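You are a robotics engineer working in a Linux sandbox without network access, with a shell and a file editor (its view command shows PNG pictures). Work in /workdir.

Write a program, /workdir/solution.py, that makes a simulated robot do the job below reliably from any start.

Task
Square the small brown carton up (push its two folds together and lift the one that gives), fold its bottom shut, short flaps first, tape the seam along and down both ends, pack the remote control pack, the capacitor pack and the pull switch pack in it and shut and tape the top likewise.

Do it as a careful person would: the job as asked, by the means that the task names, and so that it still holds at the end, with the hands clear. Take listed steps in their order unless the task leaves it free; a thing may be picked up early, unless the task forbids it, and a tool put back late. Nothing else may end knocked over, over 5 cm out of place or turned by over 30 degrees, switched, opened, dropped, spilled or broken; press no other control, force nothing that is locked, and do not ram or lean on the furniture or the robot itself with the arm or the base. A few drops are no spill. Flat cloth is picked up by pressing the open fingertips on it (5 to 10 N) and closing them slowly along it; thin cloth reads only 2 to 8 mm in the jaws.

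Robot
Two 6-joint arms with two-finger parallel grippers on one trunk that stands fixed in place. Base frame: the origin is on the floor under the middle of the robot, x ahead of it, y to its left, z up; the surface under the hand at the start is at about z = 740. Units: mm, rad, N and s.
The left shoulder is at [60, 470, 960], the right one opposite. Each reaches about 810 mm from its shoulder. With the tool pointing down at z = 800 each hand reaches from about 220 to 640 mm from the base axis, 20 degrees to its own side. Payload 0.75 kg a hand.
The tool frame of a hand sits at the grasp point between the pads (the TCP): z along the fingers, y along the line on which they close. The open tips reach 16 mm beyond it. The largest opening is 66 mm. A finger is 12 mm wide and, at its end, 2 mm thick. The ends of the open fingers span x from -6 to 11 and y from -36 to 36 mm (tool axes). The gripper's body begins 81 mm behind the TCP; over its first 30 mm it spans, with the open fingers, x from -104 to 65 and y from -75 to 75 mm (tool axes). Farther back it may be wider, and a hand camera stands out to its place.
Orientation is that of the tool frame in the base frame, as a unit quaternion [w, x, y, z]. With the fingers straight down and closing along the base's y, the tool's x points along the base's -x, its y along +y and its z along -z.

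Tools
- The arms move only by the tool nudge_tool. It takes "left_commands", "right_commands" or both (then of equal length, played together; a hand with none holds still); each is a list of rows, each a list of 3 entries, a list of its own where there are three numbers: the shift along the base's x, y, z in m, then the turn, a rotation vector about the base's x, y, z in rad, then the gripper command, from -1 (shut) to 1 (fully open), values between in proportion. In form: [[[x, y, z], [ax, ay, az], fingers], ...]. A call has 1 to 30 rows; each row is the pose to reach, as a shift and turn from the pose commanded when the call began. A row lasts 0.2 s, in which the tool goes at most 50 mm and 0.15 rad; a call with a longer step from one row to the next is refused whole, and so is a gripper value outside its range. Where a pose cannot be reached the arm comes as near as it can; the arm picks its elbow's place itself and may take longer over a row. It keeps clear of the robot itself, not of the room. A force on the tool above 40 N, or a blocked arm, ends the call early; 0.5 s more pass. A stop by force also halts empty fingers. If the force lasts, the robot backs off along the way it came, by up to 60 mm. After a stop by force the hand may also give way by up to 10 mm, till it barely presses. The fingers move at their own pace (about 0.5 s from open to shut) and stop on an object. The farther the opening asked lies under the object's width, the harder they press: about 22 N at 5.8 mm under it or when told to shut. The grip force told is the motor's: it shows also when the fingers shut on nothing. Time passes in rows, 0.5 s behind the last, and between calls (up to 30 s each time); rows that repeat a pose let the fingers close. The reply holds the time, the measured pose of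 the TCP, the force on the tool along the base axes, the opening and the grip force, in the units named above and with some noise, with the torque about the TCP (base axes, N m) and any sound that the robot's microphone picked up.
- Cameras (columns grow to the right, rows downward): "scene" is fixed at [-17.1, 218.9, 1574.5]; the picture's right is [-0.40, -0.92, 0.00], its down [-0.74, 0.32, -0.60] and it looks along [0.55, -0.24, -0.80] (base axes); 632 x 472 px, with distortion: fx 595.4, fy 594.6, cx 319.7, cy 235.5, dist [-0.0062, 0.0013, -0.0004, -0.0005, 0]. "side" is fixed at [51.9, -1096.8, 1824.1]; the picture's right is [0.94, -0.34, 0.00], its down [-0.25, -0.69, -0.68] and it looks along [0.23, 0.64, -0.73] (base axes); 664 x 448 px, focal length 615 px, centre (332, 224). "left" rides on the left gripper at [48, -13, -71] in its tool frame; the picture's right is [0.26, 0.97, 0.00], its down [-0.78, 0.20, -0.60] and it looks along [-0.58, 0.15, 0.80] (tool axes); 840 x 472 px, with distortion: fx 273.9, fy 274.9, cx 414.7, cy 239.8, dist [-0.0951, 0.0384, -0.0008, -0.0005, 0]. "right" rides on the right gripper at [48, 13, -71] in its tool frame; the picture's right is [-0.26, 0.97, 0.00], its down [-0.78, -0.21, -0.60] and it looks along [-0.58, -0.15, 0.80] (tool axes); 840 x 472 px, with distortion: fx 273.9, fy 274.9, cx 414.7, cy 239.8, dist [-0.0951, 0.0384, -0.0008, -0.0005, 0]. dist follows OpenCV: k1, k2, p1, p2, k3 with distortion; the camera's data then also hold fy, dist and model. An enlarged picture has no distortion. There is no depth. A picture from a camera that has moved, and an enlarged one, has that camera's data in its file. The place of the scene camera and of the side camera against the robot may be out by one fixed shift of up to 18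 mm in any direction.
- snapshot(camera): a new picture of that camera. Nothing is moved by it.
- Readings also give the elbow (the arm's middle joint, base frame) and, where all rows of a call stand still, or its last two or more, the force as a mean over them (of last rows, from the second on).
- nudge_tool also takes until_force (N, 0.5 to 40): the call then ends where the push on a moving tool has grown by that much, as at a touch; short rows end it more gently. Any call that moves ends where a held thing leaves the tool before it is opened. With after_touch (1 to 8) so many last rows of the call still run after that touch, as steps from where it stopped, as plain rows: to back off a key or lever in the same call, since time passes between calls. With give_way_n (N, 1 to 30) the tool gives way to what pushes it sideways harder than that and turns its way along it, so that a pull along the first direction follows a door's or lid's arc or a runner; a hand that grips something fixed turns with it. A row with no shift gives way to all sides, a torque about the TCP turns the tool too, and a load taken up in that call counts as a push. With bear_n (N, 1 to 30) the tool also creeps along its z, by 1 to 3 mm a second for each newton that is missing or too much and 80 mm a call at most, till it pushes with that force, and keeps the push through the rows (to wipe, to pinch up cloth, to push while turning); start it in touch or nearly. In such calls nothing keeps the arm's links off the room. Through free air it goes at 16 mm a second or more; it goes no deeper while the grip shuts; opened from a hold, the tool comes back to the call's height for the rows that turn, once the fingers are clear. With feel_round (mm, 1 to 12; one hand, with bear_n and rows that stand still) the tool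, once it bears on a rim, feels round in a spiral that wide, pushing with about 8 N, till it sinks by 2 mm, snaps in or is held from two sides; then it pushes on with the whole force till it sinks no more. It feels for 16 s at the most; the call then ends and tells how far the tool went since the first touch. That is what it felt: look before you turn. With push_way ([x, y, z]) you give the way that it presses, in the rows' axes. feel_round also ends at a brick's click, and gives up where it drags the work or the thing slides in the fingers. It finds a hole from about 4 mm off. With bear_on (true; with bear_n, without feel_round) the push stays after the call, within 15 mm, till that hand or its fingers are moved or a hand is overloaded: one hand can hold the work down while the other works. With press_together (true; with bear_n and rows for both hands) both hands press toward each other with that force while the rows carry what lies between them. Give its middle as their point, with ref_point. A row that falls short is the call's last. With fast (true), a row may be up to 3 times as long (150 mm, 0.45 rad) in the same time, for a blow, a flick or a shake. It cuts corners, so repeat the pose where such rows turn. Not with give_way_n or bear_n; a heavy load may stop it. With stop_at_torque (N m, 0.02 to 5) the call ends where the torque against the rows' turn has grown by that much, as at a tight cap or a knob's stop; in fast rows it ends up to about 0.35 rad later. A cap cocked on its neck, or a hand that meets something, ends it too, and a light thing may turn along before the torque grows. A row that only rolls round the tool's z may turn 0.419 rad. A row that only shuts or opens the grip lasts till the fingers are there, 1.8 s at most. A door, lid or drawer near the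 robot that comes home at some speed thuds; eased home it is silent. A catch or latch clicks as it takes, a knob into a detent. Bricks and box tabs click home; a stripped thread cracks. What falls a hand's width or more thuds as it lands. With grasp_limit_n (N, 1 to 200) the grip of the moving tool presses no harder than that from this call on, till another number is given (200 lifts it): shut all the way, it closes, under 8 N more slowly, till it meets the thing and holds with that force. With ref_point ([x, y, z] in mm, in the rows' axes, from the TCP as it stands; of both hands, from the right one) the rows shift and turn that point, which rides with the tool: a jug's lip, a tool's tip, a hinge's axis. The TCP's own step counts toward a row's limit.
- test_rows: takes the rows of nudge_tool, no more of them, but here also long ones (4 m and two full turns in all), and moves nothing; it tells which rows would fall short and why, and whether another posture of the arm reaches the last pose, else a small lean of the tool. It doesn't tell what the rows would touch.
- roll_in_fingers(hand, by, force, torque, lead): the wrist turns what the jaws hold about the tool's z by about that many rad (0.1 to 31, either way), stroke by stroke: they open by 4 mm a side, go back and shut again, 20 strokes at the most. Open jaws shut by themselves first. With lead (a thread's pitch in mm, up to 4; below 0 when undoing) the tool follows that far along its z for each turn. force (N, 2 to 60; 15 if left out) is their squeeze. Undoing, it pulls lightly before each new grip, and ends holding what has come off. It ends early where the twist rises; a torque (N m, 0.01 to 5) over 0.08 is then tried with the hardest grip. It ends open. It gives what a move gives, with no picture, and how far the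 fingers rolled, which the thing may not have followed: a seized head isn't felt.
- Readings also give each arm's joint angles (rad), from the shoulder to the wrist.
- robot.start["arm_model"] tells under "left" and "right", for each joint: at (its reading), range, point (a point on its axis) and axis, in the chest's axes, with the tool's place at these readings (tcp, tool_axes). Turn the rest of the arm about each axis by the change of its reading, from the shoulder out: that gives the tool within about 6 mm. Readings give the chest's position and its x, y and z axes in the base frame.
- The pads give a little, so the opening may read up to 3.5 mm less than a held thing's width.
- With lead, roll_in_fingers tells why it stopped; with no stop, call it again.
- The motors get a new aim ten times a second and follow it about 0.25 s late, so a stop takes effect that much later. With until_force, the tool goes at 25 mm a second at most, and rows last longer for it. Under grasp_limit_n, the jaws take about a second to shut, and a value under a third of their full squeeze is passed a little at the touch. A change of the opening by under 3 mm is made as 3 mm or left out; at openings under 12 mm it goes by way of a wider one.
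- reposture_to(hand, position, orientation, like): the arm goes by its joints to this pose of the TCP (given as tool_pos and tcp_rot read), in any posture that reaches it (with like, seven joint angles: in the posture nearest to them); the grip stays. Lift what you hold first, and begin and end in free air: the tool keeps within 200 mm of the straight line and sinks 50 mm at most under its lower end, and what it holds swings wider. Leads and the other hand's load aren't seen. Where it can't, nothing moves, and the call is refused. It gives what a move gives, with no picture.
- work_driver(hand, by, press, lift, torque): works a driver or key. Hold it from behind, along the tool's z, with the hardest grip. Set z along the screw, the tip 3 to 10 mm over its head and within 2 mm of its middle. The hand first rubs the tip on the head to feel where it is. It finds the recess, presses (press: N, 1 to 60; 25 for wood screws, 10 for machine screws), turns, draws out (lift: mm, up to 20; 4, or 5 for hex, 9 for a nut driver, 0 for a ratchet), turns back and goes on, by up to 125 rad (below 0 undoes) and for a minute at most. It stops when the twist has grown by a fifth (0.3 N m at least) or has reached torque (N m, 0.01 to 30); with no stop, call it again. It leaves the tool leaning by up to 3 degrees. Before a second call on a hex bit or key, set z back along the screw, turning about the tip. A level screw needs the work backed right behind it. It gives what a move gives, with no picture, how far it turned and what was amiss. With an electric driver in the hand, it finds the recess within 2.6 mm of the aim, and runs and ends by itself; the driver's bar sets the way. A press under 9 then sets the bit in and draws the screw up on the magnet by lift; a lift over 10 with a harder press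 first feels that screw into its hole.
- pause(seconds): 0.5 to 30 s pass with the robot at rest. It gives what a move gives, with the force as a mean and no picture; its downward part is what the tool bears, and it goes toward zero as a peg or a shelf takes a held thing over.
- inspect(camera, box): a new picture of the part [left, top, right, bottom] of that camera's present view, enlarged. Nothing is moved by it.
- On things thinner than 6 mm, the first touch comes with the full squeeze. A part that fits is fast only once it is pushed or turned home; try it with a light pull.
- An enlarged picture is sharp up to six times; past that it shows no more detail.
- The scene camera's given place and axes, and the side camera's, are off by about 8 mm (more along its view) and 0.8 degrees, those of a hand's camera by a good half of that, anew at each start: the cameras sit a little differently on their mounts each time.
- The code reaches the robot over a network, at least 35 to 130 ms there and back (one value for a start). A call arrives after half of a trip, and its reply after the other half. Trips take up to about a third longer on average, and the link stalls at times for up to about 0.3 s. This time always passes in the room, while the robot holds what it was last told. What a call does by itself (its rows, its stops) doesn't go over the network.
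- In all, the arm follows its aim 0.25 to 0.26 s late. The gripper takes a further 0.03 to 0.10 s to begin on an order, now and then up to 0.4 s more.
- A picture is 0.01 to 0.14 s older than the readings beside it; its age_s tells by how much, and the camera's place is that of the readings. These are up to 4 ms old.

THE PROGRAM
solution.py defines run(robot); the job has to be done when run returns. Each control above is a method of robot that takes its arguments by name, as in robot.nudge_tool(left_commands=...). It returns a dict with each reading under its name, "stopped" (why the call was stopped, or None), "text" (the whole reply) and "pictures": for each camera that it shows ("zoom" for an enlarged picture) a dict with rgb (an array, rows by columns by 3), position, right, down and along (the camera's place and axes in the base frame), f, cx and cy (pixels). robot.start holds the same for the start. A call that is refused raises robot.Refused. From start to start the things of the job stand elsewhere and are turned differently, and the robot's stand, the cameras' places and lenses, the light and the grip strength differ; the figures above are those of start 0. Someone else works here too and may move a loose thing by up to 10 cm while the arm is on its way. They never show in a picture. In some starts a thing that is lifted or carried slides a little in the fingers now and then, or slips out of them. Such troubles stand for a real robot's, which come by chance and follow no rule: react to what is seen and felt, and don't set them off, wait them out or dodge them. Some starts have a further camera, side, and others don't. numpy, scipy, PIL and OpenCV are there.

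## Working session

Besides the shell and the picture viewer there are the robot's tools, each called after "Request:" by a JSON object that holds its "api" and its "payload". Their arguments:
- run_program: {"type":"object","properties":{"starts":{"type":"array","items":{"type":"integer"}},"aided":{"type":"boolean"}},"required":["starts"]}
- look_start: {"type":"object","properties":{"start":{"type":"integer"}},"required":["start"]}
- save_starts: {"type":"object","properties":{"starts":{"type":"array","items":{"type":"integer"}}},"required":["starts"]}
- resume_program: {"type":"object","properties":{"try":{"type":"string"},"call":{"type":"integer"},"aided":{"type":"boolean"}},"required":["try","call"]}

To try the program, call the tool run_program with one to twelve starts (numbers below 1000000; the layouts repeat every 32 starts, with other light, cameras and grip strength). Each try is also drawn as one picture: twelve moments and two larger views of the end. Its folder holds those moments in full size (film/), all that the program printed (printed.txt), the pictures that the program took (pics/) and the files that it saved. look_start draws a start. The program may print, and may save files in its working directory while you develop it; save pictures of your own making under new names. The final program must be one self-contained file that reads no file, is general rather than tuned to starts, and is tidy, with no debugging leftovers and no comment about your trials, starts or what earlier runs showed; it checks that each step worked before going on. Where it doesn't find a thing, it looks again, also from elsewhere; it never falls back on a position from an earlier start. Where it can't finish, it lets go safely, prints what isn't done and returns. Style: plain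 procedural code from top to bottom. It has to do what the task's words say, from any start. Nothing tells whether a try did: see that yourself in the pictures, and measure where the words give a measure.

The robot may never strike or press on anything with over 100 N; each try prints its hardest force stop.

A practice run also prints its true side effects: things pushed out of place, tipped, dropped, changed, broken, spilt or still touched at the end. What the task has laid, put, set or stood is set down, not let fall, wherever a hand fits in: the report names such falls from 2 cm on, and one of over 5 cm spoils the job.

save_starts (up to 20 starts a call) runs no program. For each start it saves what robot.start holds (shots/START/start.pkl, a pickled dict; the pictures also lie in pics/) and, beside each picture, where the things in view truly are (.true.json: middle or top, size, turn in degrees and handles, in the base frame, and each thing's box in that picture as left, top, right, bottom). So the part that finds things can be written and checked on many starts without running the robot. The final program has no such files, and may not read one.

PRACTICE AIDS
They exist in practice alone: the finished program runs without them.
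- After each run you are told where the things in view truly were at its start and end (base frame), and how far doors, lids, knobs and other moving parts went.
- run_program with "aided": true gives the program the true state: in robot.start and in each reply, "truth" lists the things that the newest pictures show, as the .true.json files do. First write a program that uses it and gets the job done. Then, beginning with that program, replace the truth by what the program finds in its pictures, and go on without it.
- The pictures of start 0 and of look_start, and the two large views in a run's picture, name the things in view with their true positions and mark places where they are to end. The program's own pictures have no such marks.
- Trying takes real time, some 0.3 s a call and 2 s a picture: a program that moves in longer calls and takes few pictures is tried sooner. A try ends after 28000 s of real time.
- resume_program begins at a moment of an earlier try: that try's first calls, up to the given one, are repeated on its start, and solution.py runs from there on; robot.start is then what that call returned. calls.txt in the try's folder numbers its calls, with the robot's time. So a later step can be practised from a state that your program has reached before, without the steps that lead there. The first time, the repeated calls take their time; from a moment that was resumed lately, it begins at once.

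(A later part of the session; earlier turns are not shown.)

```bash
cd /workdir; cat src/p3_steps.py; cat src/p5_job.py
```

```text
# ---------------------------------------------------------------- looking

# Where a camera goes to see the flat carton: x, y toward its own side, z, its picture's up, wrist flipped.
CALIBRATION_POSES = [(362, 227, 1062, 158, False), (238, 22, 1117, 177, False), (279, -38, 1111, 12, False),
                     (490, 187, 1107, -39, False), (350, 210, 960, 100, False), (426, 190, 1023, 71, True),
                     (297, 50, 1057, 8, True), (330, 300, 1110, 90, False)]
BENCH = V(380, 20, TABLE)


def aim_camera(h, eye, target, up, above=18):
    """The tool pose that puts the hand's camera at `eye` with the target above its axis, clear of the fingers."""
    position, axes = ARM[h]['mount']
    R = frame(target - eye, -up) @ turn(X, -above) @ axes.T
    return eye - R @ position, R


def look_from(h, eye, target, up, flipped=False):
    """A list of the view from there; it is empty if the arm does not get there."""
    try:
        swing(h, *drawn_in(h, *aim_camera(h, eye, target, up)), grip=1, flipped=flipped)
    except STATE['troubles']:
        return []
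    return [snapshot(h)]


def park(h):
    swing(h, *aim_camera(h, V(330, SIDE[h] * 360, 1110), BENCH, Z), grip=1)


def survey():
    """Calibrates on the flat carton and finds it, the gun, the packs and the table's edge; False if it can't."""
    for h in HANDS:
        park(h)
    views = []
    for h in HANDS:
        for x, y, z, up, flipped in CALIBRATION_POSES:
            views += look_from(h, V(x, SIDE[h] * y, z), BENCH, heading(-SIDE[h] * up), flipped)
        park(h)
    place = V(*BENCH[:2], 90)
    place = calibrate_from(views, place + search(views[:2] + views[-2:], flat_carton(place), BENCH, BROWN, 200, 45, 14))
    if place is None:
        return False
    STATE.update(carton=carton_at(*place, 2), guesses=[], edge=table_edge(views[::3]), things={})
    for name in (GUN, *PACKS):
        guess, span, swing_by = ((400, 350, 0, 0), 200, 60) if name == GUN else ((550, -150, 90, 0), 280, 90)
        near = [view for view in views if (view['name'] == 'left') == (name == GUN)]
        STATE['things'][name] = fit_thing(name, near, guess, span, swing_by)
        if STATE['things'][name] is None:
            find_thing(name, guess, span)
    return True


def find_thing(name, guess, span):
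    """Looks for a pack or the gun on the table, from one place after another."""
    target, views = V(*guess[:2], TABLE + 20), []
    near, far = HANDS if name == GUN else HANDS[::-1]
    for h, back, aside, up in ((near, 110, 40, -X), (near, 60, 120, Z), (near, 170, 100, -X), (near, -60, 120, Z),
                               (far, 60, 120, Z), (far, -60, 200, Z)):
        eye = V(np.clip(target[0] - back, 290, 520), SIDE[h] * max(SIDE[h] * target[1] + aside, 120), 1100)
        views += look_from(h, eye, target, up)
        if len(views) > 1:
            place = fit_thing(name, views[-2:], guess, span, 180 if name == GUN else 90, (0, 1))
            if place is not None:
                STATE['things'][name] = place
                return place
    raise RuntimeError('the %s is not to be seen' % name)


def expect(*cartons):
    """Notes states that the carton may be in after what is about to be done, the likeliest first."""
    STATE['guesses'] = [*cartons, *STATE['guesses'], STATE['carton']][:4]


def see_carton(hands=HANDS):
    """The carton's state; it is looked at anew if it has been touched since the last look."""
    if not STATE['guesses']:
        return STATE['carton']
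    views, fits, target = [], [], STATE['guesses'][0]['middle']
    for eye, enough in (((330, 300, 1120), .6), ((430, 270, 1130), .6), ((290, 380, 1060), .55), ((360, 200, 1150), .48)):
        views = views[-2:] + [view for h in hands for view in look_from(h, V(1, SIDE[h], 1) * eye, target, Z)]
        if len(views) > 1:
            fits.append(fit_carton(views, STATE['guesses']))
            carton, met = max(fits, key=lambda fit: fit[1])
            if met > enough:
                STATE.update(carton=carton, guesses=[])
                return carton
    raise RuntimeError('the carton is not to be made out')


# ---------------------------------------------------------------- choosing places

def hand_points(p, R, grip=1, push=None):
    opening = 33 * (grip + 1)
    body = [middle + grid(*[np.linspace(-1, 1, 6)] * 3) * half for middle, half in HAND_PARTS]
    return p + np.vstack(finger_points(1, opening) + finger_points(-1, opening) + body) @ R.T


def clearance(points, shapes):
    middles, axes, halves = (np.concatenate(part) for part in zip(*shapes))
    outside = np.abs(np.einsum('pnj,njk->pnk', points[:, None] - middles, axes)) - halves
    return (norm(outside.clip(0), axis=2) + outside.max(2).clip(None, 0)).min(initial=100)


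def obstacles(but=None):
    return [thing_at(name, place, True) for name, place in STATE['things'].items() if name != but]


def turning_place():
    """Where the carton, flat or being turned over, and the hands on it keep clear of all else."""
    poses = fold_tips(carton_at(0, OPENING_SHIFT, 90, 2), 2, 0, 0)
    for tipped, roll, out, up in ((0, 0, 0, 20), (0, 90, 30, 25), (-45, 45, 30, 25), (-90, 0, 30, 25)):
        poses += clamp(carton_at(0, 0, 90), tipped, roll, out, up, gap=20)
    footprint = grid(np.linspace(-127, 127 + OPENING_DRIFT, 9), np.linspace(-185, 185, 13) + OPENING_SHIFT, [TABLE + 5])
    points = np.vstack([hand_points(*pose) for pose in poses] + [footprint])
    points = points[points[:, 2] < TABLE + 80]

    def merit(place):
        return -sum(max(0, 16 - clearance(points + place, [other])) ** 2 for other in others) - norm(place - 350 * X)
    others = obstacles()
    return max(grid(np.arange(max(305, STATE['edge'] + 75), 386, 5), np.arange(-130, 41, 10), [0]), key=merit)[:2]


def taping_place(carton):
    """Where the carton, its seam slanting from the left arm to the right, leaves room to take the gun.

    Once it stands on its taped bottom it is so low that the gun's nose must also keep off the robot's stand.
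    """
    def merit(place):
        shape = carton_at(*place, 90, (45, 90, 45, 90), *carton['kind'])['shape']
        return min(clearance(hand, [shape]), 18) + place[1] / 4
    hand = np.vstack([hand_points(*gun_grasp(STATE['things'][GUN], up)) for up in (0, 40, 80)])
    x, y, yaw = (354, 0, 42) if carton['kind'][1] else (333, 20, 41)
    return max((V(max(x - d / 3, STATE['edge'] + 95), y - d, yaw - d / 8) for d in range(0, 36, 5)), key=merit)


def is_at(carton, place, within=15, turned=6):
    return norm(carton['fit'][:2] - place[:2]) < within and abs(carton['yaw'] - place[2]) < turned


def approach(poses, flipped=False):
    """Brings both hands, one after the other, to their poses in free air."""
    for h, (p, R, grip, *_) in zip(HANDS, poses):
        try:
            swing(h, *drawn_in(h, p, R), grip, flipped)
        except STATE['robot'].Refused:
            swing(h, *drawn_in(h, p + V(0, SIDE[h] * 70, 70), R), grip, flipped)
            go(h, drawn_in(h, p, R))


def withdraw(up, outward=0):
    both([(*drawn_in(h, ARM[h]['aim_p'] + V(0, SIDE[h] * outward, up), ARM[h]['aim_R']), None, O) for h in HANDS])


# ---------------------------------------------------------------- squaring up

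FRONT_CORNER = V(-1.6, 0, 16.2)    # of the shut fingers' end, when the tool leans
OPENING_SHIFT = 80                 # how far to the right the carton's middle goes as it is opened
OPENING_DRIFT = 20                 # and how far from the robot


def slide_flat(carton, place):
    """Slides the flat carton to (x, y, yaw) under two fingertips."""
    def tips(x, up, push):
        out = [heading(x[2]) * SIDE[h] for h in HANDS]
        return [(V(*x[:2], TABLE + 10 + up) + d * 120 - lean(-d, 10) @ TIP, lean(-d, 10), -1, push) for d in out]
    start = carton['fit'][:3]
    pull = np.r_[place[:2] - start[:2], 0] / max(norm(place[:2] - start[:2]) / 3.5, 5)
    approach(tips(start, 80, O))
    both(tips(start, 12, O), step=20)
    settle(*HANDS)
    expect(carton_at(*place, 2))
    both(tips(start, 0, O), tips(start, 0, -Z * 9), step=5, dwell=1)
    both(*[tips(start + (place - start) * u, 0, pull - Z * 9) for u in np.linspace(0, 1, 6)], step=10, dwell=1)
    both(tips(place, 0, -Z * 5), tips(place, 5, O), tips(place, 60, O), step=12)


def fold_tips(carton, square, tipped, squeeze, lift=0):
    """Fingertips at the carton's two folds, once it is opened to `square` and tipped up about its right foot."""
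    def travel(angle):
        return WIDE * (1 - cosd(angle) - np.interp(angle, (32, 85), (.152, 0))) * (angle > 32)
    u, wall = -carton['along'], square - tipped
    foot = V(*carton['fit'][:2], TABLE) + u * (LONG - WIDE * cosd(carton['square'])) / 2
    foot = foot + u * (travel(wall) - travel(carton['square']))
    low_fold = foot + LONG * (Z * sind(tipped) - u * cosd(tipped))
    high_fold = foot + WIDE * (u * cosd(wall) + Z * sind(wall))
    diagonal, skin = unit(high_fold - low_fold), u * BOARD * sind(wall)
    by = np.interp(square, (48, 85, 135), (21, 51, 56))
    left = low_fold - skin + Z * (lift + 9.6 * sind(by) + np.interp(square, (20, 45), (-1.5, 3)))
    left_push = squeeze * diagonal * (1, 1, tipped > 0) - Z * np.interp(square, (6, 32), (7, 0)) * (lift == 0)
    right = high_fold + skin + Z * (lift - min(square / 4, 10 + tipped / 5, 14))
    RL, RR = lean(u, by), lean(-u, np.interp(square, (10, 60, 85, 110, 140), (11, 4, 4, 12, 30)))
    return [(left - RL @ FRONT_CORNER, RL, -1, left_push), (right - RR @ FRONT_CORNER, RR, -1, -squeeze * diagonal)]


def open_carton(carton, attempt):
    """Pushes the folds together, lifts the one that gives and bends the walls past square, so that they stay."""
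    def apart(poses, left, right):
        return [(p + carton['along'] * by, *rest) for (p, *rest), by in zip(poses, (left, -right))]

    def fold_gap(key):
        return norm(np.subtract(*[ARM[h][key + 'p'] + ARM[h][key + 'R'] @ FRONT_CORNER for h in HANDS]))
    start = carton['square']
    approach(apart(fold_tips(carton, start, 0, 0, 70), 10, 12))
    both(apart(fold_tips(carton, start, 0, 0, 10), 7, 10), step=20)
    settle(*HANDS)
    opened = carton['fit'][:2] - carton['along'][:2] * OPENING_SHIFT
    expect(carton_at(*opened, carton['yaw'], 84), carton_at(*opened, carton['yaw'], 50), altered(carton, 3, 18))
    both(apart(fold_tips(carton, start, 0, 0), 7, 10), step=4, dwell=1)
    carton = carton_at(*(carton['middle'] + carton['along'] * 7)[:2], carton['yaw'], start)
    squeezes = (2, 6, 12, 20, 32, 45, 58, 72, 85), np.array((22, 22, 21, 17, 14, 11, 9, 8, 7))
    first = np.interp(start, *squeezes) * (1 + .15 * attempt)
    go('right', apart(fold_tips(carton, start, 0, 4), 0, -4)[1], step=5)
    both(*[fold_tips(carton, start, 0, first * share) for share in (.3, .6, .85, 1)], step=4, dwell=1)
    for angles in ((6, 12, 20, 32), (45, 58), (72, 85)):
        way = [fold_tips(carton, a, 0, min(first, np.interp(a, *squeezes) + 3 * attempt * (a < 25)))
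               for a in angles if a > start]
        if way:
            both(*way, step=7, dwell=1)
            if start < 30 and angles[0] < 60 and abs(fold_gap('') - fold_gap('aim_')) > 16:
                raise RuntimeError('the fold did not give')
    both(*[fold_tips(carton, 85 + tipped, tipped, 6) for tipped in (0, 10, 20, 30, 40, 51)], step=12)
    wait(10)
    both(*[fold_tips(carton, 95 + .8 * tipped, tipped, tipped / 10) for tipped in (50, 40, 30, 20, 10, 0)], step=12)
    both(apart(fold_tips(carton, 95, 0, 0, 10), 40, 45), apart(fold_tips(carton, 95, 0, 0, 120), 60, 70), step=20)


# ---------------------------------------------------------------- turning and moving the carton

def clamp(carton, tipped, roll, out, up, squeeze=0, gap=0, lift=0):
    """Both hands on the short walls, with the carton's near end tipped up by that much from lying.

    The fingertips are `out` and `up` from the walls' middles, as the carton lies.
    """
    away, along, upward = (rz(carton['yaw'] - 90) @ ry(tipped)).T
    height = 78 * cosd(tipped) + (127 if tipped > 0 else -54) * sind(tipped) + lift
    back = rz(carton['yaw'] - 90) @ ry(roll) @ Z
    poses = []
    for h in HANDS:
        inward = -SIDE[h] * along
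        R = turn(np.cross(Z, inward), 6) @ frame(inward, np.cross(back, inward))
        tip = V(*carton['fit'][:2], TABLE + height) - inward * (113.3 + gap) + away * out + upward * up
        poses.append((tip - R @ TIP, R, .2, inward * squeeze))
    return poses


def quarter_turn(carton, start, end, roll, out, up, result):
    """Rolls the carton, held by its short walls, over one edge."""
    def hands(tipped, *more):
        return clamp(carton, tipped, roll + tipped - start, out, up, *more)
    approach(hands(start, 0, 30, 120), flipped=True)
    both(hands(start, 0, 20), spin=.14)
    settle(*HANDS)
    expect(result)
    both(hands(start), hands(start, 8), step=6, dwell=1)
    both(hands(start, 8, 0, 12), step=6)
    both(*[hands(tipped, 8, 0, 12) for tipped in np.linspace(start, end, 9)], step=15, spin=.1)
    both(hands(end, 8), hands(end), hands(end, 0, 20, 5), step=6)
    both(hands(end, 0, 50, 130))


def shove(carton, place):
    """Moves the standing carton to (x, y, yaw) between the open fingers, at two of its corners."""
    def cage(x, up, gap):
        t, poses = heading(x[2]), []
        for h in HANDS:
            out = SIDE[h] * unit(t + np.cross(Z, t))
            corner = V(*x[:2], carton['middle'][2] + 19 + up) + SIDE[h] * (t * 113.3 + np.cross(Z, t) * 78.3)
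            poses.append((corner - out * (27 - gap) - lean(-out, 20) @ TIP, lean(-out, 20), 1, O))
        return poses
    start = carton['fit'][:3]
    end = place + V(0, 0, np.clip(place[2] - start[2], -5, 5))
    approach(cage(start, 85, 15))
    settle(*HANDS)
    expect(altered(carton, slice(3), place))
    both(cage(start, 0, 15), *[cage(start + (end - start) * u, 0, 0) for u in np.linspace(0, 1, 7)], step=12, dwell=1)
    both(cage(place, 0, 15), cage(place, 85, 15), step=20)


def drag(carton, place):
    """Moves the standing carton to (x, y, yaw) by its two short flaps."""
    def pinch(x, up, grip):
        t, poses = heading(x[2]), []
        for h in HANDS:
            out, angle = SIDE[h] * t, carton['flaps'][2 + SIDE[h]]
            by, aside = (32, 20) if h == 'left' else (10, 0)
            R = turn(t, -by) @ frame(out * sind(angle - 3) - Z * cosd(angle - 3), t)
            hinge = V(*x[:2], carton['middle'][2] + 47.5) + out * 111.7 + np.cross(Z, t) * aside
            poses.append((hinge + 42 * (Z * cosd(angle) - out * sind(angle)) + Z * up, R, grip))
        return poses
    start = carton['fit'][:3]
    approach(pinch(start, 100, .3))
    both(pinch(start, 55, .3))
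    settle(*HANDS)
    expect(altered(carton, slice(3), place))
    both(pinch(start, 0, .3), step=15)
    both(pinch(start, 0, -1), dwell=1, grasp_limit_n=200)
    both(*[pinch(start + (place - start) * u, 1, -1) for u in np.linspace(0, 1, 7)], step=10, spin=.06, dwell=1)
    both(pinch(place, 1, .3), dwell=1)
    both(pinch(place, 55, .3))
    withdraw(55)


# ---------------------------------------------------------------- flaps

def flap_point(carton, h, long, angle, radius, off):
    """A point `off` outside a flap on that hand's side, `radius` from its hinge, and the flap's outward normal."""
    out = SIDE[h] * carton['across' if long else 'along']
    hinge = carton['middle'] + (out * 76.6 + Z * 50.5 if long else out * 110 + Z * 47.5)
    normal = Z * sind(angle) + out * cosd(angle)
    return hinge + radius * (Z * cosd(angle) - out * sind(angle)) + off * normal, normal


def fold_short_flaps(carton, attempt):
    """Folds both short flaps well past shut and holds them, so that they spring back no farther than shut."""
    def tips(angle, radius, off, push):
        poses = []
        for h in HANDS:
            point, normal = flap_point(carton, h, False, max(angle, carton['flaps'][2 + SIDE[h]] - 4), radius, 3 + off)
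            R = lean(-SIDE[h] * carton['along'], 15, -90)
            point, R = point - R[:, 0] * 12, turn(np.cross(R[:, 0], Z), -7) @ R
            poses.append((point - R @ TIP, R, -1, -push * normal))
        return poses

    def radius(angle):
        return np.interp(max(angle, carton['fit'][SHORT_FLAPS].max()), (10, 30, 60, 100), (58, 55, 48, 42))
    before = tips(-20, radius(0), 22, 0)
    approach([(p + Z * 70, *rest) for p, *rest in before])
    both(before)
    settle(*HANDS)
    expect(altered(carton, SHORT_FLAPS, 84))
    both(*[tips(a, radius(a), 0, push) for a, push in ((0, 0), (5, 2), (10, 4), (20, 4), (30, 4), (45, 4))], step=3.5)
    both(*[tips(a, radius(a), 0, 4) for a in (60, 80, 100, 120, 135, 146)], step=7)
    wait(14 + 8 * attempt)
    both(*[tips(a, 42, 0, 0) for a in np.linspace(146, 60, 5)], tips(60, 45, 30, 0), step=15)
    withdraw(85)


def spread_long_flaps(carton):
    """Bends both long flaps out and down, so that a hand gets into the carton."""
    def tips(angle, radius=52, off=0, push=0):
        poses = []
        for h in HANDS:
            point, normal = flap_point(carton, h, True, min(angle, carton['flaps'][1 + SIDE[h]]), radius, -4 - off)
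            R = lean(-SIDE[h] * carton['along'], 35)
            poses.append((point - R @ TIP, R, -1, push * normal))
        return poses
    before = tips(20, off=14)
    approach([(p + Z * 75, *rest) for p, *rest in before])
    settle(*HANDS)
    expect(altered(carton, LONG_FLAPS, -77))
    both(before, step=15)
    both(*[tips(-a, push=min(7, a / 8)) for a in range(0, 121, 15)], step=8)
    wait(6)
    both(*[tips(-a, off=off) for a, off in ((100, 0), (80, 5), (60, 10), (40, 20))], step=15)
    withdraw(70, 40)


def holding_pose(carton, up=0, press=0, back=0, opening=66, roll=0):
    """The right hand with a fingertip on each long flap, near the far end."""
    d = rz(52) @ carton['along']
    R = turn(d, roll) @ lean(d, 40, 180)
    tip = carton['middle'] + carton['along'] * 80 - carton['across'] * 21 + Z * (55.5 + up)
    return tip - R @ V(0, opening / 2, 16), R, opening / 33 - 1, -Z * press - carton['along'] * back


def fold_long_flaps(carton):
    """Folds both long flaps shut; the right hand takes both over and stays, holding them down."""
    def tips(angle, off=0, push=0):
        poses = []
        for h in HANDS:
            now = max(angle, carton['flaps'][1 + SIDE[h]])
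            more, face = np.interp(now, (-45, 0), (14, 0)), max(now, -35)
            point, normal = flap_point(carton, h, True, face, 55, off + 4 - SIDE[h])
            point += flap_point(carton, h, True, now, 76, 3)[0] - flap_point(carton, h, True, face, 76, 3)[0]
            R = (lean(rz(-135) @ carton['along'], 42 + more) if h == 'left' else
                 lean(rz(52) @ carton['along'], 40 + more, 180))
            poses.append((point + carton['along'] * 80 - R @ TIP, R, -1, -push * normal))
        return poses
    start = carton['fit'][LONG_FLAPS].min()
    before = tips(start, 25)
    approach([(p + Z * 70, *rest) for p, *rest in before])
    both(before)
    settle(*HANDS)
    expect(altered(carton, slice(4, 8), 90), altered(carton, LONG_FLAPS, 45))
    schedule = (-65, 3), (-50, 4), (-35, 4), (-20, 5), (0, 5), (5, 6), (15, 9), (30, 9), (45, 8), (60, 8), (75, 9), (90, 11)
    both(tips(start), *[tips(a, 0, push) for a, push in schedule if a > start], step=5.5)
    go('right', *[holding_pose(carton, 2, 9, 0, opening, 12) for opening in np.linspace(0, 66, 12)])
    go('right', holding_pose(carton, 0, 20), spin=.05, dwell=1)
    away = ARM['left']['aim_p'] + carton['across'] * 60 + carton['along'] * 30 + Z * 110
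    go('left', tips(90, 10)[0], (away,), step=20)

# ---------------------------------------------------------------- the job

def back_off():
    """After a trouble: lets go of the carton, puts back what the hands carry and takes them up and away."""
    def rise(h, to):
        p, R = ARM[h]['aim_p'], ARM[h]['aim_R']
        go(h, drawn_in(h, p - R[:, 2] * 25, R), drawn_in(h, p + V(0, SIDE[h] * 40, np.clip(to - p[2], 0, 220)), R), step=15)
    for h in HANDS:
        hold_still(h)
    if 'gun' in STATE and ARM['left']['opening'] < 8:
        STATE['things'][GUN], STATE['gun_astray'] = V(*ARM['left']['p'][:2], 0, 0), True
        ARM['left'].update(push_at=O, load=0)
        del STATE['gun']
    if 'pack' in STATE:
        h, p, R, width = STATE['pack']
        if ARM[h]['opening'] > width - 10:
            rise(h, 980)
            go(h, drawn_in(h, V(*p[:2], 965), R), (p + Z * 60,), (p,), step=12)
        let_go_of_pack()
    for h in HANDS:
        if h == 'right' or 'gun' not in STATE:
            if ARM[h]['opening'] > 1 or ARM[h]['p'][2] > TABLE + 100:
                set_grip(h, min(1, (ARM[h]['opening'] + 20) / 33 - 1))
        rise(h, 1060)
    if 'gun' in STATE:
        put_gun_back()


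def work_till(done, act, what, tries=4):
    """Acts on the carton, looking at it after each attempt, till `done` holds for it."""
    for attempt in range(tries):
        carton = see_carton()
        if done(carton):
            return
        try:
            act(carton, attempt)
        except STATE['troubles'] as trouble:
            print('While trying to %s: %s' % (what, trouble))
            expect()
            back_off()
    if not done(see_carton()):
        raise RuntimeError('could not ' + what)


def bring_to(place, means, within=15, turned=6):
    work_till(lambda carton: is_at(carton, place, within, turned), lambda carton, attempt: means(carton, place),
              'move the carton')


def square_up():
    place = V(*turning_place(), 90)
    bring_to(place + V(0, OPENING_SHIFT, 0), slide_flat, 12, 5)
    work_till(lambda carton: abs(carton['square'] - 90) < 12, open_carton, 'square the carton up', 6)


def stand_on_end():
    def tip_up(carton, attempt):
        quarter_turn(carton, 0, 90, 0, 0, 20, carton_at(*carton['fit'][:4], standing=True))
    work_till(lambda carton: carton['kind'][0], tip_up, 'stand the carton on end')


def tidy_gun():
    work_till(lambda carton: gun_is_home(), lambda carton, attempt: fetch_gun(carton), 'put the tape gun back', 5)


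def shut_and_tape():
    def tape(carton, attempt):
        tidy_gun()
        carton = see_carton()
        if not is_at(carton, place, 14, 5):
            shove(carton, place)
            carton = see_carton()
        fold_long_flaps(carton)
        shut = see_carton(['left'])
        expect(shut, altered(shut, LONG_FLAPS, 50))
        take_gun()
        run_tape(shut, carton, (0, -6, 6)[attempt % 3])
        put_gun_back()
    place = taping_place(see_carton())
    bring_to(place, drag, 10, 3.5)
    work_till(lambda carton: carton['fit'][SHORT_FLAPS].min() > 77, fold_short_flaps, 'fold the short flaps')
    work_till(is_taped, tape, 'tape the seam', 6)
    tidy_gun()


def turn_over():
    def tip_over(carton, attempt):
        x, y, yaw, square = carton['fit'][:4]
        if carton['kind'][0]:
            quarter_turn(carton, 90, 0, 90, 0, 20, carton_at(x, y, yaw, square, (90,) * 4))
        else:
            quarter_turn(carton, 0, -90, 90, 30, 25, carton_at(x, y, yaw, 180 - square, standing=True, other_end=90))
    bring_to(V(*turning_place(), 90), shove, 15, 7)
    work_till(lambda carton: carton['kind'] == (True, 90), tip_over, 'turn the carton over', 6)


def pack_all():
    def spread(carton, attempt):
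        place = V(362, np.clip(carton['fit'][1], -40, 40), 90)
        if is_at(carton, place, 12):
            spread_long_flaps(carton)
        else:
            drag(carton, place)

    def pack_it(carton, attempt):
        place = packing_place(name, carton)
        if is_at(carton, place):
            pack(name, carton)
        else:
            drag(carton, place)
    work_till(lambda carton: carton['fit'][LONG_FLAPS].max() < -62, spread, 'spread the long flaps', 6)
    for name in PACKS:
        work_till(lambda carton: is_packed(name, carton), pack_it, 'pack the ' + name, 9)


JOB = [('square the carton up', square_up), ('stand it on end', stand_on_end), ('shut and tape its bottom', shut_and_tape),
       ('turn it over', turn_over), ('pack the three packs', pack_all), ('shut and tape its top', shut_and_tape)]


def run(robot):
    begin(robot)
    STATE['troubles'] = RuntimeError, ValueError, robot.Refused
    for h in HANDS:
        view_of(h, robot.start['pictures'][h])
    left_to_do = list(JOB)
    try:
        if not any(survey() for _ in range(3)):
            raise RuntimeError('the flat carton is not to be seen')
        while left_to_do:
            left_to_do[0][1]()
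            del left_to_do[0]
    except Exception as trouble:
        print('Stopped: %s. Not done: %s.' % (trouble, ', '.join(what for what, _ in left_to_do)))
    for attempt in range(3):
        try:
            if left_to_do or attempt:
                back_off()
            for h in HANDS:
                park(h)
            return
        except STATE['troubles'] as trouble:
            print('While taking the hands away: %s' % trouble)
```

```bash
cd /workdir; cat src/p2_vision.py
```

```text
# ---------------------------------------------------------------- pictures
# A colour is a weighting of log R, G and B that is greater on a thing than round it.

LIGHT, BROWN = V(1, 1, 1) / 3, V(2, -1, -1)
CORNERS = grid((-1, 1), (-1, 1), (-1, 1))
HAND_PARTS = [(V(-12, 0, -90), V(32, 80, 18)), (V(-8, 0, -150), V(36, 38, 50)), (V(-80, 0, -120), V(40, 26, 32)),
              (V(38, 0, -78), V(24, 24, 14))]


def project(view, points):
    fx, fy, cx, cy, k1, k2, p1, p2 = view['lens']
    x, y, z = np.moveaxis((points - view['position']) @ view['axes'], -1, 0)
    x, y = x / np.maximum(z, 1), y / np.maximum(z, 1)
    r2 = np.minimum(x * x + y * y, 4.5)
    bend = 1 + k1 * r2 + k2 * r2 * r2
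    return np.stack([cx + fx * (x * bend + 2 * p1 * x * y + p2 * (r2 + 2 * x * x)),
                     cy + fy * (y * bend + p1 * (r2 + 2 * y * y) + 2 * p2 * x * y)], -1)


def sample(image, pixels):
    """The image's values at these pixels; nan outside it."""
    flat = pixels.reshape(-1, 2).astype(np.float32)
    rows = np.vstack([flat, np.zeros((512 - len(flat) % 512, 2), np.float32)]).reshape(-1, 512, 2)
    values = cv2.remap(image, rows, None, cv2.INTER_LINEAR, borderValue=np.nan)
    return values.ravel()[:len(flat)].reshape(pixels.shape[:-1])


def camera_pose(h, read, offset, mount):
    p, R = tool(h, read + offset)
    return p + R @ mount[0], R @ mount[1]


def finger_points(sign, opening):
    """Points, in tool axes, that span the blade and the root of a finger."""
    blade = [(x, sign * (opening / 2 + y), 17 - d) for d in np.linspace(0, 70, 8)
             for x in (-2 - .36 * d, 8.5 + .2 * d) for y in (.1 * d - 1, 3.5 + .42 * d)]
    root = grid(np.linspace(-30, 22, 5), sign * (opening / 2 + np.linspace(7, 36, 4)), np.linspace(-75, -36, 5))
    return [np.array(blade), root]


def robot_mask(view):
    """Where the arms, and what they hold, hide the room in a picture."""
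    mask = np.zeros(view['rgb'].shape[:2], np.uint8)
    for h, arm in ARM.items():
        parts = finger_points(1, arm['opening']) + finger_points(-1, arm['opening']) + arm['holds']
        links = []
        if h != view['name']:
            parts = parts + [middle + CORNERS * half for middle, half in HAND_PARTS]
            shoulder, _, elbow, wrist = forward(h, arm['read'] + arm['offset'])[3][:4]
            links = [np.vstack([a + (b - a) * u + CORNERS * 42 for u in np.linspace(0, 1, 6)])
                     for a, b in ((shoulder, elbow), (elbow, wrist))]
        for points in [arm['p'] + part @ arm['R'].T for part in parts] + links:
            points = points[(points - view['position']) @ view['axes'][:, 2] > 8]
            if len(points) > 2:
                cv2.fillConvexPoly(mask, cv2.convexHull(project(view, points).clip(-4000, 4000).astype(np.int32)), 1)
    return cv2.dilate(mask, np.ones((7, 7), np.uint8)) > 0


def view_of(name, picture):
    """A picture with its camera where, as far as is known, it truly is."""
    axes = np.column_stack([picture[k] for k in ('right', 'down', 'along')])
    view = dict(name=name, rgb=picture['rgb'], position=V(*picture['position']), axes=axes, features={},
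                lens=(picture['f'], picture.get('fy', picture['f']), picture['cx'], picture['cy'],
                      *picture.get('dist', (0, 0, 0, 0))[:4]))
    if name in HANDS:
        arm = ARM[name]
        if 'told_mount' not in arm:
            arm['mount'] = arm['told_mount'] = (view['position'] - arm['p']) @ arm['R'], arm['R'].T @ axes
        R = axes @ arm['told_mount'][1].T
        view['read'] = inverse_near(name, view['position'] - R @ arm['told_mount'][0], R, arm['read'])
        view['position'], view['axes'] = camera_pose(name, view['read'], arm['offset'], arm['mount'])
    view['hidden'] = robot_mask(view)
    return view


def snapshot(name):
    return view_of(name, call('snapshot', camera=name)['pictures'][name])


def feature(view, colour, blur=1.0):
    """How much of a colour each pixel has; nan where the robot hides it."""
    key = (*colour, blur)
    if key not in view['features']:
        image = np.log(view['rgb'] + np.float32(12)) @ np.float32(colour)
        view['features'][key] = np.where(view['hidden'], np.float32('nan'), cv2.GaussianBlur(image, (0, 0), blur))
    return view['features'][key]


# ---------------------------------------------------------------- fitting shapes to edges
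# A shape is a set of blocks: (middles, axes, half sizes). Its outline in a view is a set of short
# pieces: (block, [start, end, a point toward the inside] in its axes, whether the room lies behind).

EDGE_SIDES = np.array([np.insert(side, k, 0) for k in range(3) for side in grid((-1, 1), (-1, 1))])
EDGE_WAYS = 1 - np.abs(EDGE_SIDES)


def moved(shape, R, about, to):
    middles, axes, halves = shape
    return to + (middles - about) @ R.T, R @ axes, halves


def piece_points(shape, pieces):
    block, local = pieces[:2]
    return shape[0][block, None] + local @ shape[1][block].transpose(0, 2, 1)


def outline(view, shape, length=22):
    middles, axes, halves = shape
    eyes = np.einsum('nij,ni->nj', axes, view['position'] - middles)
    on_rim = np.sum(EDGE_SIDES * eyes[:, None] > halves[:, None], 2) == 1
    block, edge = np.nonzero(on_rim & (halves @ EDGE_WAYS.T > 4))
    way, middle = EDGE_WAYS[edge], EDGE_SIDES[edge] * halves[block]
    inward = np.cross(way, eyes[block] - middle)
    inward *= (-np.sign(np.sum(inward * middle, 1)) / norm(inward, axis=1))[:, None]
    half = np.sum(way * halves[block], 1) - 2
    count = np.maximum(1, np.round(2 * half / length)).astype(int)
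    k = np.repeat(np.arange(len(count)), count)
    cuts = (np.arange(len(k)) - (np.cumsum(count) - count)[k])[:, None] + (0, 1, .5)
    local = middle[k, None] + ((2 * cuts / count[k, None] - 1) * half[k, None])[..., None] * way[k, None]
    local[:, 2] += inward[k]
    block = block[k]
    start, end, inside = piece_points(shape, (block, local)).transpose(1, 0, 2)
    rays = start + end - inside - view['position']
    distance = norm(rays, axis=1)
    steps = np.einsum('nij,mi->mnj', axes, rays / distance[:, None]) + 1e-9
    t0, t1 = (-halves - eyes) / steps, (halves - eyes) / steps
    enter, leave = np.minimum(t0, t1).max(2), np.maximum(t0, t1).min(2)
    behind = np.where((enter < leave) & (leave > 0), enter, np.inf).min(1) - distance
    seen = behind > 4.5
    return block[seen], local[seen], np.isinf(behind[seen])


def piece_pixels(view, shape, pieces):
    """Both ends of each piece in the picture, and its normal toward the inside."""
    start, end, inside = project(view, piece_points(shape, pieces)).transpose(1, 0, 2)
    normal = (end - start)[:, ::-1] * (1, -1)
    normal *= np.sign(np.sum(normal * (inside - (start + end) / 2), 1))[:, None]
    return start, end, normal / (norm(normal, axis=1)[:, None] + 1e-9)


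def edge_profiles(view, shape, pieces, colour, reach, loose):
    """How strong a step lies at each half pixel across each piece.

    Against the room that is a step into the colour; one in brightness alone counts by the share `loose`.
    """
    start, end, normal = piece_pixels(view, shape, pieces)
    across = np.arange(-reach - 1.5, reach + 1.6, .5)
    along = start[:, None] + (end - start)[:, None] * np.linspace(0, 1, 8)[:, None]
    pixels = along[:, None] + (across[:, None] * normal[:, None])[:, :, None]
    tone, light = (sample(feature(view, c), pixels).mean(2) for c in (colour, LIGHT))
    tone, light = tone[:, 6:] - tone[:, :-6], light[:, 6:] - light[:, :-6]
    tone = np.maximum(tone + np.minimum(tone, loose * np.abs(light)).clip(0), loose * np.abs(light) - .03)
    strength = np.where(pieces[2][:, None], tone, np.maximum(light, -.6 * light))
    strength[norm(end - start, axis=1) < 4] = np.nan
    return across[3:-3], strength, (start + end) / 2, normal


def find_edges(view, shape, pieces, colour, reach, loose):
    """The picture's edges within `reach` pixels of the pieces, and how many pieces were in sight."""
    across, strength, middle, normal = edge_profiles(view, shape, pieces, colour, reach + 1, loose)
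    in_sight = np.isfinite(strength[:, len(across) // 2])
    before, here, after = strength[:, :-2], strength[:, 1:-1], strength[:, 2:]
    peaks = np.where((here >= before) & (here > after) & (here > .08), here, 0)
    rank = np.tanh(peaks / .3) * np.exp(-.5 * (across[1:-1] / reach) ** 2)
    found = np.flatnonzero(in_sight & (rank.max(1) > 0))
    at = found, rank[found].argmax(1)
    offset = across[1:-1][at[1]] + .25 * (after[at] - before[at]) / (2 * here[at] - before[at] - after[at])
    return dict(view=view, pieces=tuple(part[found] for part in pieces), normal=normal[found], in_sight=in_sight.sum(),
                pixel=middle[found] + offset[:, None] * normal[found], weight=np.tanh(here[at] / .25))


def misses(edges, shape):
    middles = piece_points(shape, edges['pieces'])[:, :2].mean(1)
    return np.sum((project(edges['view'], middles) - edges['pixel']) * edges['normal'], 1)


def solve(all_edges, model, start, prior, spread, tolerance):
    """The parameters for which model(parameters, view) lies on the edges found; stray ones count little."""
    def residuals(x):
        parts = [(x - prior) / spread]
        for edges in all_edges:
            miss = misses(edges, model(x, edges['view'])) / tolerance
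            parts.append(edges['weight'] * miss / (1 + miss * miss) ** .4)
        return np.concatenate(parts)
    return least_squares(residuals, start, x_scale=spread, ftol=1e-3, max_nfev=15).x


def refine(views, model, prior, spread, colour, reaches, pieces=outline, loose=0):
    """Fits a model to ever nearer edges. Gives its parameters and the share of its outline that is met."""
    x = prior
    for reach in reaches:
        shapes = [(view, model(x, view)) for view in views]
        all_edges = [find_edges(view, shape, pieces(view, shape), colour, reach, loose) for view, shape in shapes]
        x = solve(all_edges, model, x, prior, spread, reach / 2.5)
    met = sum(np.sum(np.abs(misses(edges, model(x, edges['view']))) < 2.5) for edges in all_edges)
    return x, met / (sum(edges['in_sight'] for edges in all_edges) + 4), all_edges


def search(views, shape, about, colour, span, swing_by, step=8):
    """The shift (x, y) and turn on the table that lay a shape's outline best on its colour's borders."""
    shifts = grid(*[np.arange(-(span // step), span // step + 1) * step] * 2, [0])
    size = norm((shape[0] - about)[:, :2], axis=1).max() + shape[2].max()
    turns = np.linspace(-swing_by, swing_by, 1 + 2 * int(np.ceil(np.radians(swing_by) * size / step / 1.5)))
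    scores = np.zeros((len(turns), len(shifts)))
    for view in views:
        blur = step * view['lens'][0] / norm(about - view['position']) / 2.5
        image = feature(view, colour, round(max(1, blur)))
        for row, by in zip(scores, turns):
            turned = moved(shape, rz(by), about, about)
            pieces = outline(view, turned, 30)
            start, end, inside = piece_points(turned, pieces)[pieces[2]].transpose(1, 0, 2)
            middle = (start + end) / 2
            inner, outer = (sample(image, project(view, middle + (inside - middle) * d + shifts[:, None]))
                            for d in (.8 * step, -.8 * step))
            row += np.nansum(np.tanh((inner - outer) / .12), 1)
    best = np.unravel_index(scores.argmax(), scores.shape)
    return V(*shifts[best[1]][:2], turns[best[0]])


# ---------------------------------------------------------------- the carton
# Its axes: u along the long walls, v across, w along the tube. `square` is the angle at its folds.
# Flaps go round from a long one, at the +w end first; 0 is in line with the wall, 90 is shut.

LONG, WIDE, BOARD = 220.0, 150.0, 3.5
LONG_FLAPS, SHORT_FLAPS = [4, 6], [5, 7]    # in a state's `fit`: x, y, yaw, square and the four flaps


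def carton_blocks(square, flaps):
    u, v = X, heading(square)
    middles, axes, halves = [], [], []
    for i, (along, across) in enumerate(((u, v), (-v, u), (-u, -v), (v, -u))):
        length, apart, hinge, flap = (LONG, WIDE, 50.5, 76.8) if i % 2 == 0 else (WIDE, LONG, 47.5, 75)
        out = V(-along[1], along[0], 0)
        wall = across * apart / 2 + out * BOARD / 2
        middles.append(wall)
        axes.append([along, out, Z])
        halves.append((length / 2, BOARD / 2, hinge))
        for end, angle in ((1, flaps[i]), (-1, flaps[i + 4])):
            way = Z * end * cosd(angle) - out * sind(angle)
            middles.append(wall + Z * end * hinge + way * flap / 2)
            axes.append([along, Z * end * sind(angle) + out * cosd(angle), way])
            halves.append((length / 2 - 2, BOARD / 2, flap / 2))
    return np.array(middles), np.array(axes).transpose(0, 2, 1), np.array(halves)


def carton_at(x, y, yaw, square=90, flaps=(0, 0, 0, 0), standing=False, other_end=0):
    """A state of the carton. yaw is that of its long walls, counted toward the left.

    It lies on a long wall with `flaps` toward the robot, or stands with them on top.
    """
    height = (52.3 if other_end else 126) if standing else BOARD + WIDE / 2 * sind(square)
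    middle, along = V(x, y, TABLE + height), heading(yaw)
    axes = rz(yaw + 180) @ turn(X, 0 if standing else 90)
    return dict(fit=V(x, y, yaw, square, *flaps), kind=(standing, other_end), middle=middle, yaw=yaw, along=along,
                across=np.cross(Z, along), square=square, flaps=V(*flaps),
                shape=moved(carton_blocks(square, [*flaps] + [other_end] * 4), axes, O, middle))


def carton_like(carton, fit):
    return carton_at(*fit[:4], fit[4:], *carton['kind'])


def support(views, carton, reach, hinge=None):
    """By how many pieces the carton's outline is more met than missed; those that show on a hinge are left out."""
    total = 0
    for view in views:
        pieces = outline(view, carton['shape'])
        _, strength, pixels, _ = edge_profiles(view, carton['shape'], pieces, BROWN, reach, .5)
        if hinge is not None:
            strength = strength[norm(pixels[:, None] - project(view, hinge), axis=2).min(1) > 7]
        total += np.nansum(np.tanh(strength.max(1).clip(0) / .2) - .55)
    return total


def best_flap(views, carton, flap, angles, likely):
    """The carton with one flap at the angle that the views bear out best; in doubt, the likely one."""
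    middle, axes, half = (part[3 * flap - 11] for part in carton['shape'])
    hinge = middle + grid(np.linspace(-half[0], half[0], 60), [0], [-half[2]]) @ axes.T
    return max((altered(carton, flap, angle) for angle in angles),
               key=lambda other: support(views, other, 2.5, hinge) - min(abs(other['fit'][flap] - likely) / 10, 3))


def altered(carton, where, value):
    fit = carton['fit'].copy()
    fit[where] = value
    return carton_like(carton, fit)


def fit_carton(views, guesses):
    """The state of the carton, sought round guesses at it, and the share of its outline that the views bear out."""
    def refined(carton, reaches):
        fit, met, _ = refine(views, lambda x, view: carton_like(carton, x)['shape'], carton['fit'],
                             V(8, 8, 4, 4, 5, 5, 5, 5), BROWN, reaches, loose=.4)
        return carton_like(carton, fit), met
    options = []
    for guess in guesses:
        may_shear = guess['square'] > 10 and guess['kind'][1] == 0 and guess['flaps'][0] < 70
        for shear, span in ((0, 16), (0, 120), (-12, 120), (12, 120))[:4 if may_shear else 2]:
            carton = altered(guess, 3, guess['square'] + shear)
            place = carton['fit'][:3] + search(views, carton['shape'], carton['middle'], BROWN, span, 8 + span / 8)
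            options.append(altered(carton, slice(3), place))
    options = sorted(options, key=lambda carton: -support(views, carton, 5))[:3]
    carton = max((refined(carton, (8, 4))[0] for carton in options), key=lambda carton: support(views, carton, 2))
    guessed = np.array([guess['fit'] for guess in guesses if guess['kind'] == carton['kind']])
    for flap in LONG_FLAPS + SHORT_FLAPS:
        if np.ptp(guessed[:, flap]) > 0 and (flap in LONG_FLAPS or carton['fit'][LONG_FLAPS].min() < 30):
            angles = np.arange(guessed[:, flap].min() - 10, min(guessed[:, flap].max() + 11, 91), 5)
            carton = best_flap(views, carton, flap, angles, guessed[0, flap])
    return refined(carton, (4, 3))


# ---------------------------------------------------------------- the packs, the tape gun and the table
# The gun's axes: along its handle to the nose, to the side that the roll is on, along the roll's axle.

GUN = 'tape gun'
PACKS = {'remote control pack': V(125, 50, 30), 'capacitor pack': V(75, 52, 38), 'pull switch pack': V(85, 46, 34)}
COLOURS = {'remote control pack': V(-.6, .5, .1), 'capacitor pack': V(.1, .4, -.5), 'pull switch pack': V(.6, -.75, .15),
           GUN: V(.6, -.35, -.25)}
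PACK_TONE = .1       # by which a pack's colour stands out at the least
GUN_MIDDLE = 29.0    # over the table, when it lies


def blocks(*parts):
    """A shape from (middle, turn about z, half sizes) of each block."""
    middles, turns, halves = zip(*parts)
    return np.array(middles, float), np.array([rz(by) for by in turns]), np.array(halves, float)


GUN_HANDLE = ((-88, -16.5, 0), 0, (65, 10, 15))
GUN_BULK = blocks(GUN_HANDLE, ((35, 9, 0), 0, (54, 54, 29)), ((112, -34, 0), 0, (42, 29, 29)))
# What shows red of it when it lies on its side plate, as it should, and when that plate is on top.
GUN_REDS = (blocks(GUN_HANDLE, *[((35, 9, 0), by, (53.3, 14.3, 24)) for by in range(0, 180, 30)]),
            blocks(((-99, -16.5, 8), 0, (54, 10, 15)), ((35, 34, 0), 0, (36, 12, 24)),
                   *[(V(35, 9, 0) + heading(by) * 42, by, (11.3, 14.3, 24)) for by in range(30, 151, 30)]))


def size_of(name, place):
    return PACKS[name][[0, 2, 1]] if place[3] else PACKS[name]


def thing_at(name, place, whole=False):
    """The shape of a pack or of the gun that lies on the table at (x, y, yaw, whether it is rolled over)."""
    if name == GUN:
        return moved(GUN_BULK if whole else GUN_REDS[int(place[3])], rz(place[2]) @ turn(X, 180 * place[3]), O,
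                     V(*place[:2], TABLE + GUN_MIDDLE))
    half = size_of(name, place) / 2
    return blocks((V(*place[:2], TABLE + half[2]), place[2], half))


def coloured_spot(views, name, middle, span):
    """The spot within `span` (x, y) of a point that has most of a pack's colour, and by how much it stands out."""
    axes = [np.arange(-half, half + 1, 4) for half in span]
    points = middle + grid(*axes, [0])
    tones = np.ma.masked_invalid([sample(feature(view, COLOURS[name]), project(view, points)) for view in views])
    tones = np.ma.median(tones - np.median(np.r_[0, tones.compressed()]), 0).filled(0)
    tones = cv2.GaussianBlur(tones.reshape(len(axes[0]), -1), (0, 0), 3.5, borderType=cv2.BORDER_CONSTANT)
    return points[tones.argmax()], tones.max()


def fit_thing(name, views, guess, span, swing_by, sides=(0,)):
    """Where a thing lies, sought that far round a guess; None if the views do not show it."""
    def fit(side):
        x = V(*guess[:3])
        for step, far, by in ((10 if name == GUN else 6, span, swing_by), (4, 14, 14)):
            x += search(views, thing_at(name, (*x, side)), V(*x[:2], TABLE), COLOURS[name], far, by, step)
        x, met, _ = refine(views, lambda x, view: thing_at(name, (*x, side)), x, V(5, 5, 5), COLOURS[name], (5, 3),
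                           lambda view, shape: outline(view, shape, 22 if name == GUN else 14))
        return met - .15 * side * (name != GUN), (*x, side)
    if name != GUN:
        spot, strength = coloured_spot(views, name, V(*guess[:2], TABLE + PACKS[name][2]), (span + 70, span + 70))
        if strength < PACK_TONE:
            return None
        guess, span = (*spot[:2], guess[2]), PACKS[name][0] / 2
    met, place = max(fit(side) for side in sides)
    return V(*place) if met > (.42 if name == GUN else .3) else None


def shows_pack(view, carton, name):
    """Whether the pack's colour shows inside the open carton, which stands across before the robot."""
    return coloured_spot([view], name, carton['middle'] - Z * 12, (64, 100))[1] > PACK_TONE


def taped_points(views, carton, points):
    """At which of these points of the shut carton's middle line a view shows the tape."""
    across = points[:, None] + V(-6, 6, -54, 54)[:, None] * carton['across']
    tones = np.array([sample(feature(view, BROWN), project(view, across)) for view in views])
    return np.any(tones[..., :2].min(2) - np.fmin(tones[..., 2], tones[..., 3]) > .25, 0)


def table_edge(views):
    """The x at which the table begins, before the robot."""
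    xs = np.arange(120, 330, 3)
    points = grid(xs, (-150, 0, 150), [TABLE])
    light = np.array([sample(feature(view, LIGHT), project(view, points)).reshape(len(xs), -1) for view in views])
    return xs[1 + np.nansum(np.tanh(light[:, 2:] - light[:, :-2]), 0).argmax(0)].max()


# ---------------------------------------------------------------- calibration
# The cameras sit loosely and the joints read falsely by some degrees. The open fingers show where a
# hand camera sits; the flat carton, seen from several sides, shows the joints' offsets.

OFFSET_SPREAD = np.radians([.8, .4, .5, 2, 1, 2])


def finger_outline(view, shape):
    """The straight outer, inner and end edges of the open fingers, as pieces in tool axes."""
    outer, inner = np.linspace(3, 35, 6)[:, None], np.linspace(4, 50, 7)[:, None]
    edges = ((V(8, 36.2, 16) + outer * V(.204, .42, -1), -X), (V(-1.6, 33, 16) + inner * V(-.36, .098, -1), Y),
             (np.array([(6.5, 33, 16.2), (0, 33, 16.2)]), Y - Z))
    local = np.array([np.array([a, b, (a + b) / 2 + inward]) * (1, sign, 1)
                      for sign in (-1, 1) for points, inward in edges for a, b in zip(points, points[1:])])
    return np.zeros(len(local), int), local, np.ones(len(local), bool)


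def shaken(shape, x, view):
    """A shape as it shows when the camera is off by a shift x[:3] and a turn x[3:6]."""
    return moved(shape, rotvec(np.radians(x[3:6])), view['position'], view['position'] + x[:3])


def fit_mount(h, views):
    """Finds where a hand's camera sits, from the dark fingers before the brightest of its pictures."""
    position, axes = ARM[h]['told_mount']
    rgb = np.max([view['rgb'] for view in views], 0).clip(70)
    view = dict(views[0], rgb=rgb, position=position, axes=axes, hidden=False, features={})
    hand = O[None], np.eye(3)[None], None
    start, end, inside = finger_outline(view, hand)[1].transpose(1, 0, 2)
    shifts, middle = grid(*[np.arange(-15, 15.1, 1.5)] * 3), (start + end) / 2
    inner, outer = (sample(feature(view, LIGHT, 2), project(view, middle + (inside - middle) * d + shifts[:, None]))
                    for d in (1.5, -1.5))
    prior = np.r_[shifts[np.nansum(np.tanh((outer - inner) / .5), 1).argmax()], O]
    x, met, _ = refine([view], lambda x, view: shaken(hand, x, view), prior, V(5, 5, 5, .2, .2, .2), -LIGHT,
                       (6, 3, 1.5), finger_outline)
    if met < .6:
        raise RuntimeError('the %s camera does not show its fingers' % h)
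    middles, turned, _ = shaken(hand, x, view)
    ARM[h]['mount'] = (position - middles[0]) @ turned[0], turned[0].T @ axes


def flat_carton(x):
    return carton_at(*x[:3], 2)['shape']


def sight_flat_carton(view, guess, rough):
    """The flat carton's edges in a view whose camera may be well off (rough) or a little; None if unclear."""
    if rough:
        guess = guess + search([view], flat_carton(guess), V(*guess[:2], TABLE), BROWN, 64, 12)
    shape = flat_carton(guess)
    spread, reaches = (V(15, 15, 10, 2.5, 2.5, 2.5), (12, 8, 4, 2)) if rough else (V(2, 2, 2, .3, .3, .3), (3, 2))
    _, met, edges = refine([view], lambda x, view: shaken(shape, x, view), np.zeros(6), spread, BROWN, reaches)
    view['features'].clear()
    return edges[0] if met > .5 and len(edges[0]['pixel']) > 18 else None


def fit_offsets(sightings, guess):
    """Sets both arms' joint offsets so that all sightings agree; gives the carton's place."""
    def model(x, view):
        h = view['name']
        position, axes = camera_pose(h, view['read'], x[3:].reshape(2, 6)[HANDS.index(h)], ARM[h]['mount'])
        return moved(flat, view['axes'] @ axes.T @ rz(x[2]), (position - V(*x[:2], 0)) @ rz(x[2]), view['position'])
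    flat = flat_carton(O)
    x = prior = np.r_[guess, np.zeros(12)]
    for tolerance in (30, 3):
        x = solve(sightings, model, x, prior, np.r_[50, 50, 10, OFFSET_SPREAD, OFFSET_SPREAD], tolerance)
    for h, offset in zip(HANDS, x[3:].reshape(2, 6)):
        set_aim(h, ARM[h]['aim'] + offset - ARM[h]['offset'], offset=offset)
        ARM[h]['p'], ARM[h]['R'] = tool(h, ARM[h]['read'] + offset)
    return x[:3]


def place_views(views):
    for view in views:
        h = view['name']
        view['position'], view['axes'] = camera_pose(h, view['read'], ARM[h]['offset'], ARM[h]['mount'])


def calibrate_from(views, guess):
    """Calibrates on these views of the flat carton; gives its place, or None if they do not agree."""
    for h in HANDS:
        fit_mount(h, [view for view in views if view['name'] == h])
    for rough in (True, True, False, False):
        place_views(views)
        sightings = [edges for view in views if (edges := sight_flat_carton(view, guess, rough))]
        if min(sum(edges['view']['name'] == h for edges in sightings) for h in HANDS) < (3 if rough else 5):
            return None
        guess = fit_offsets(sightings, guess)
    place_views(views)
    return guess
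```

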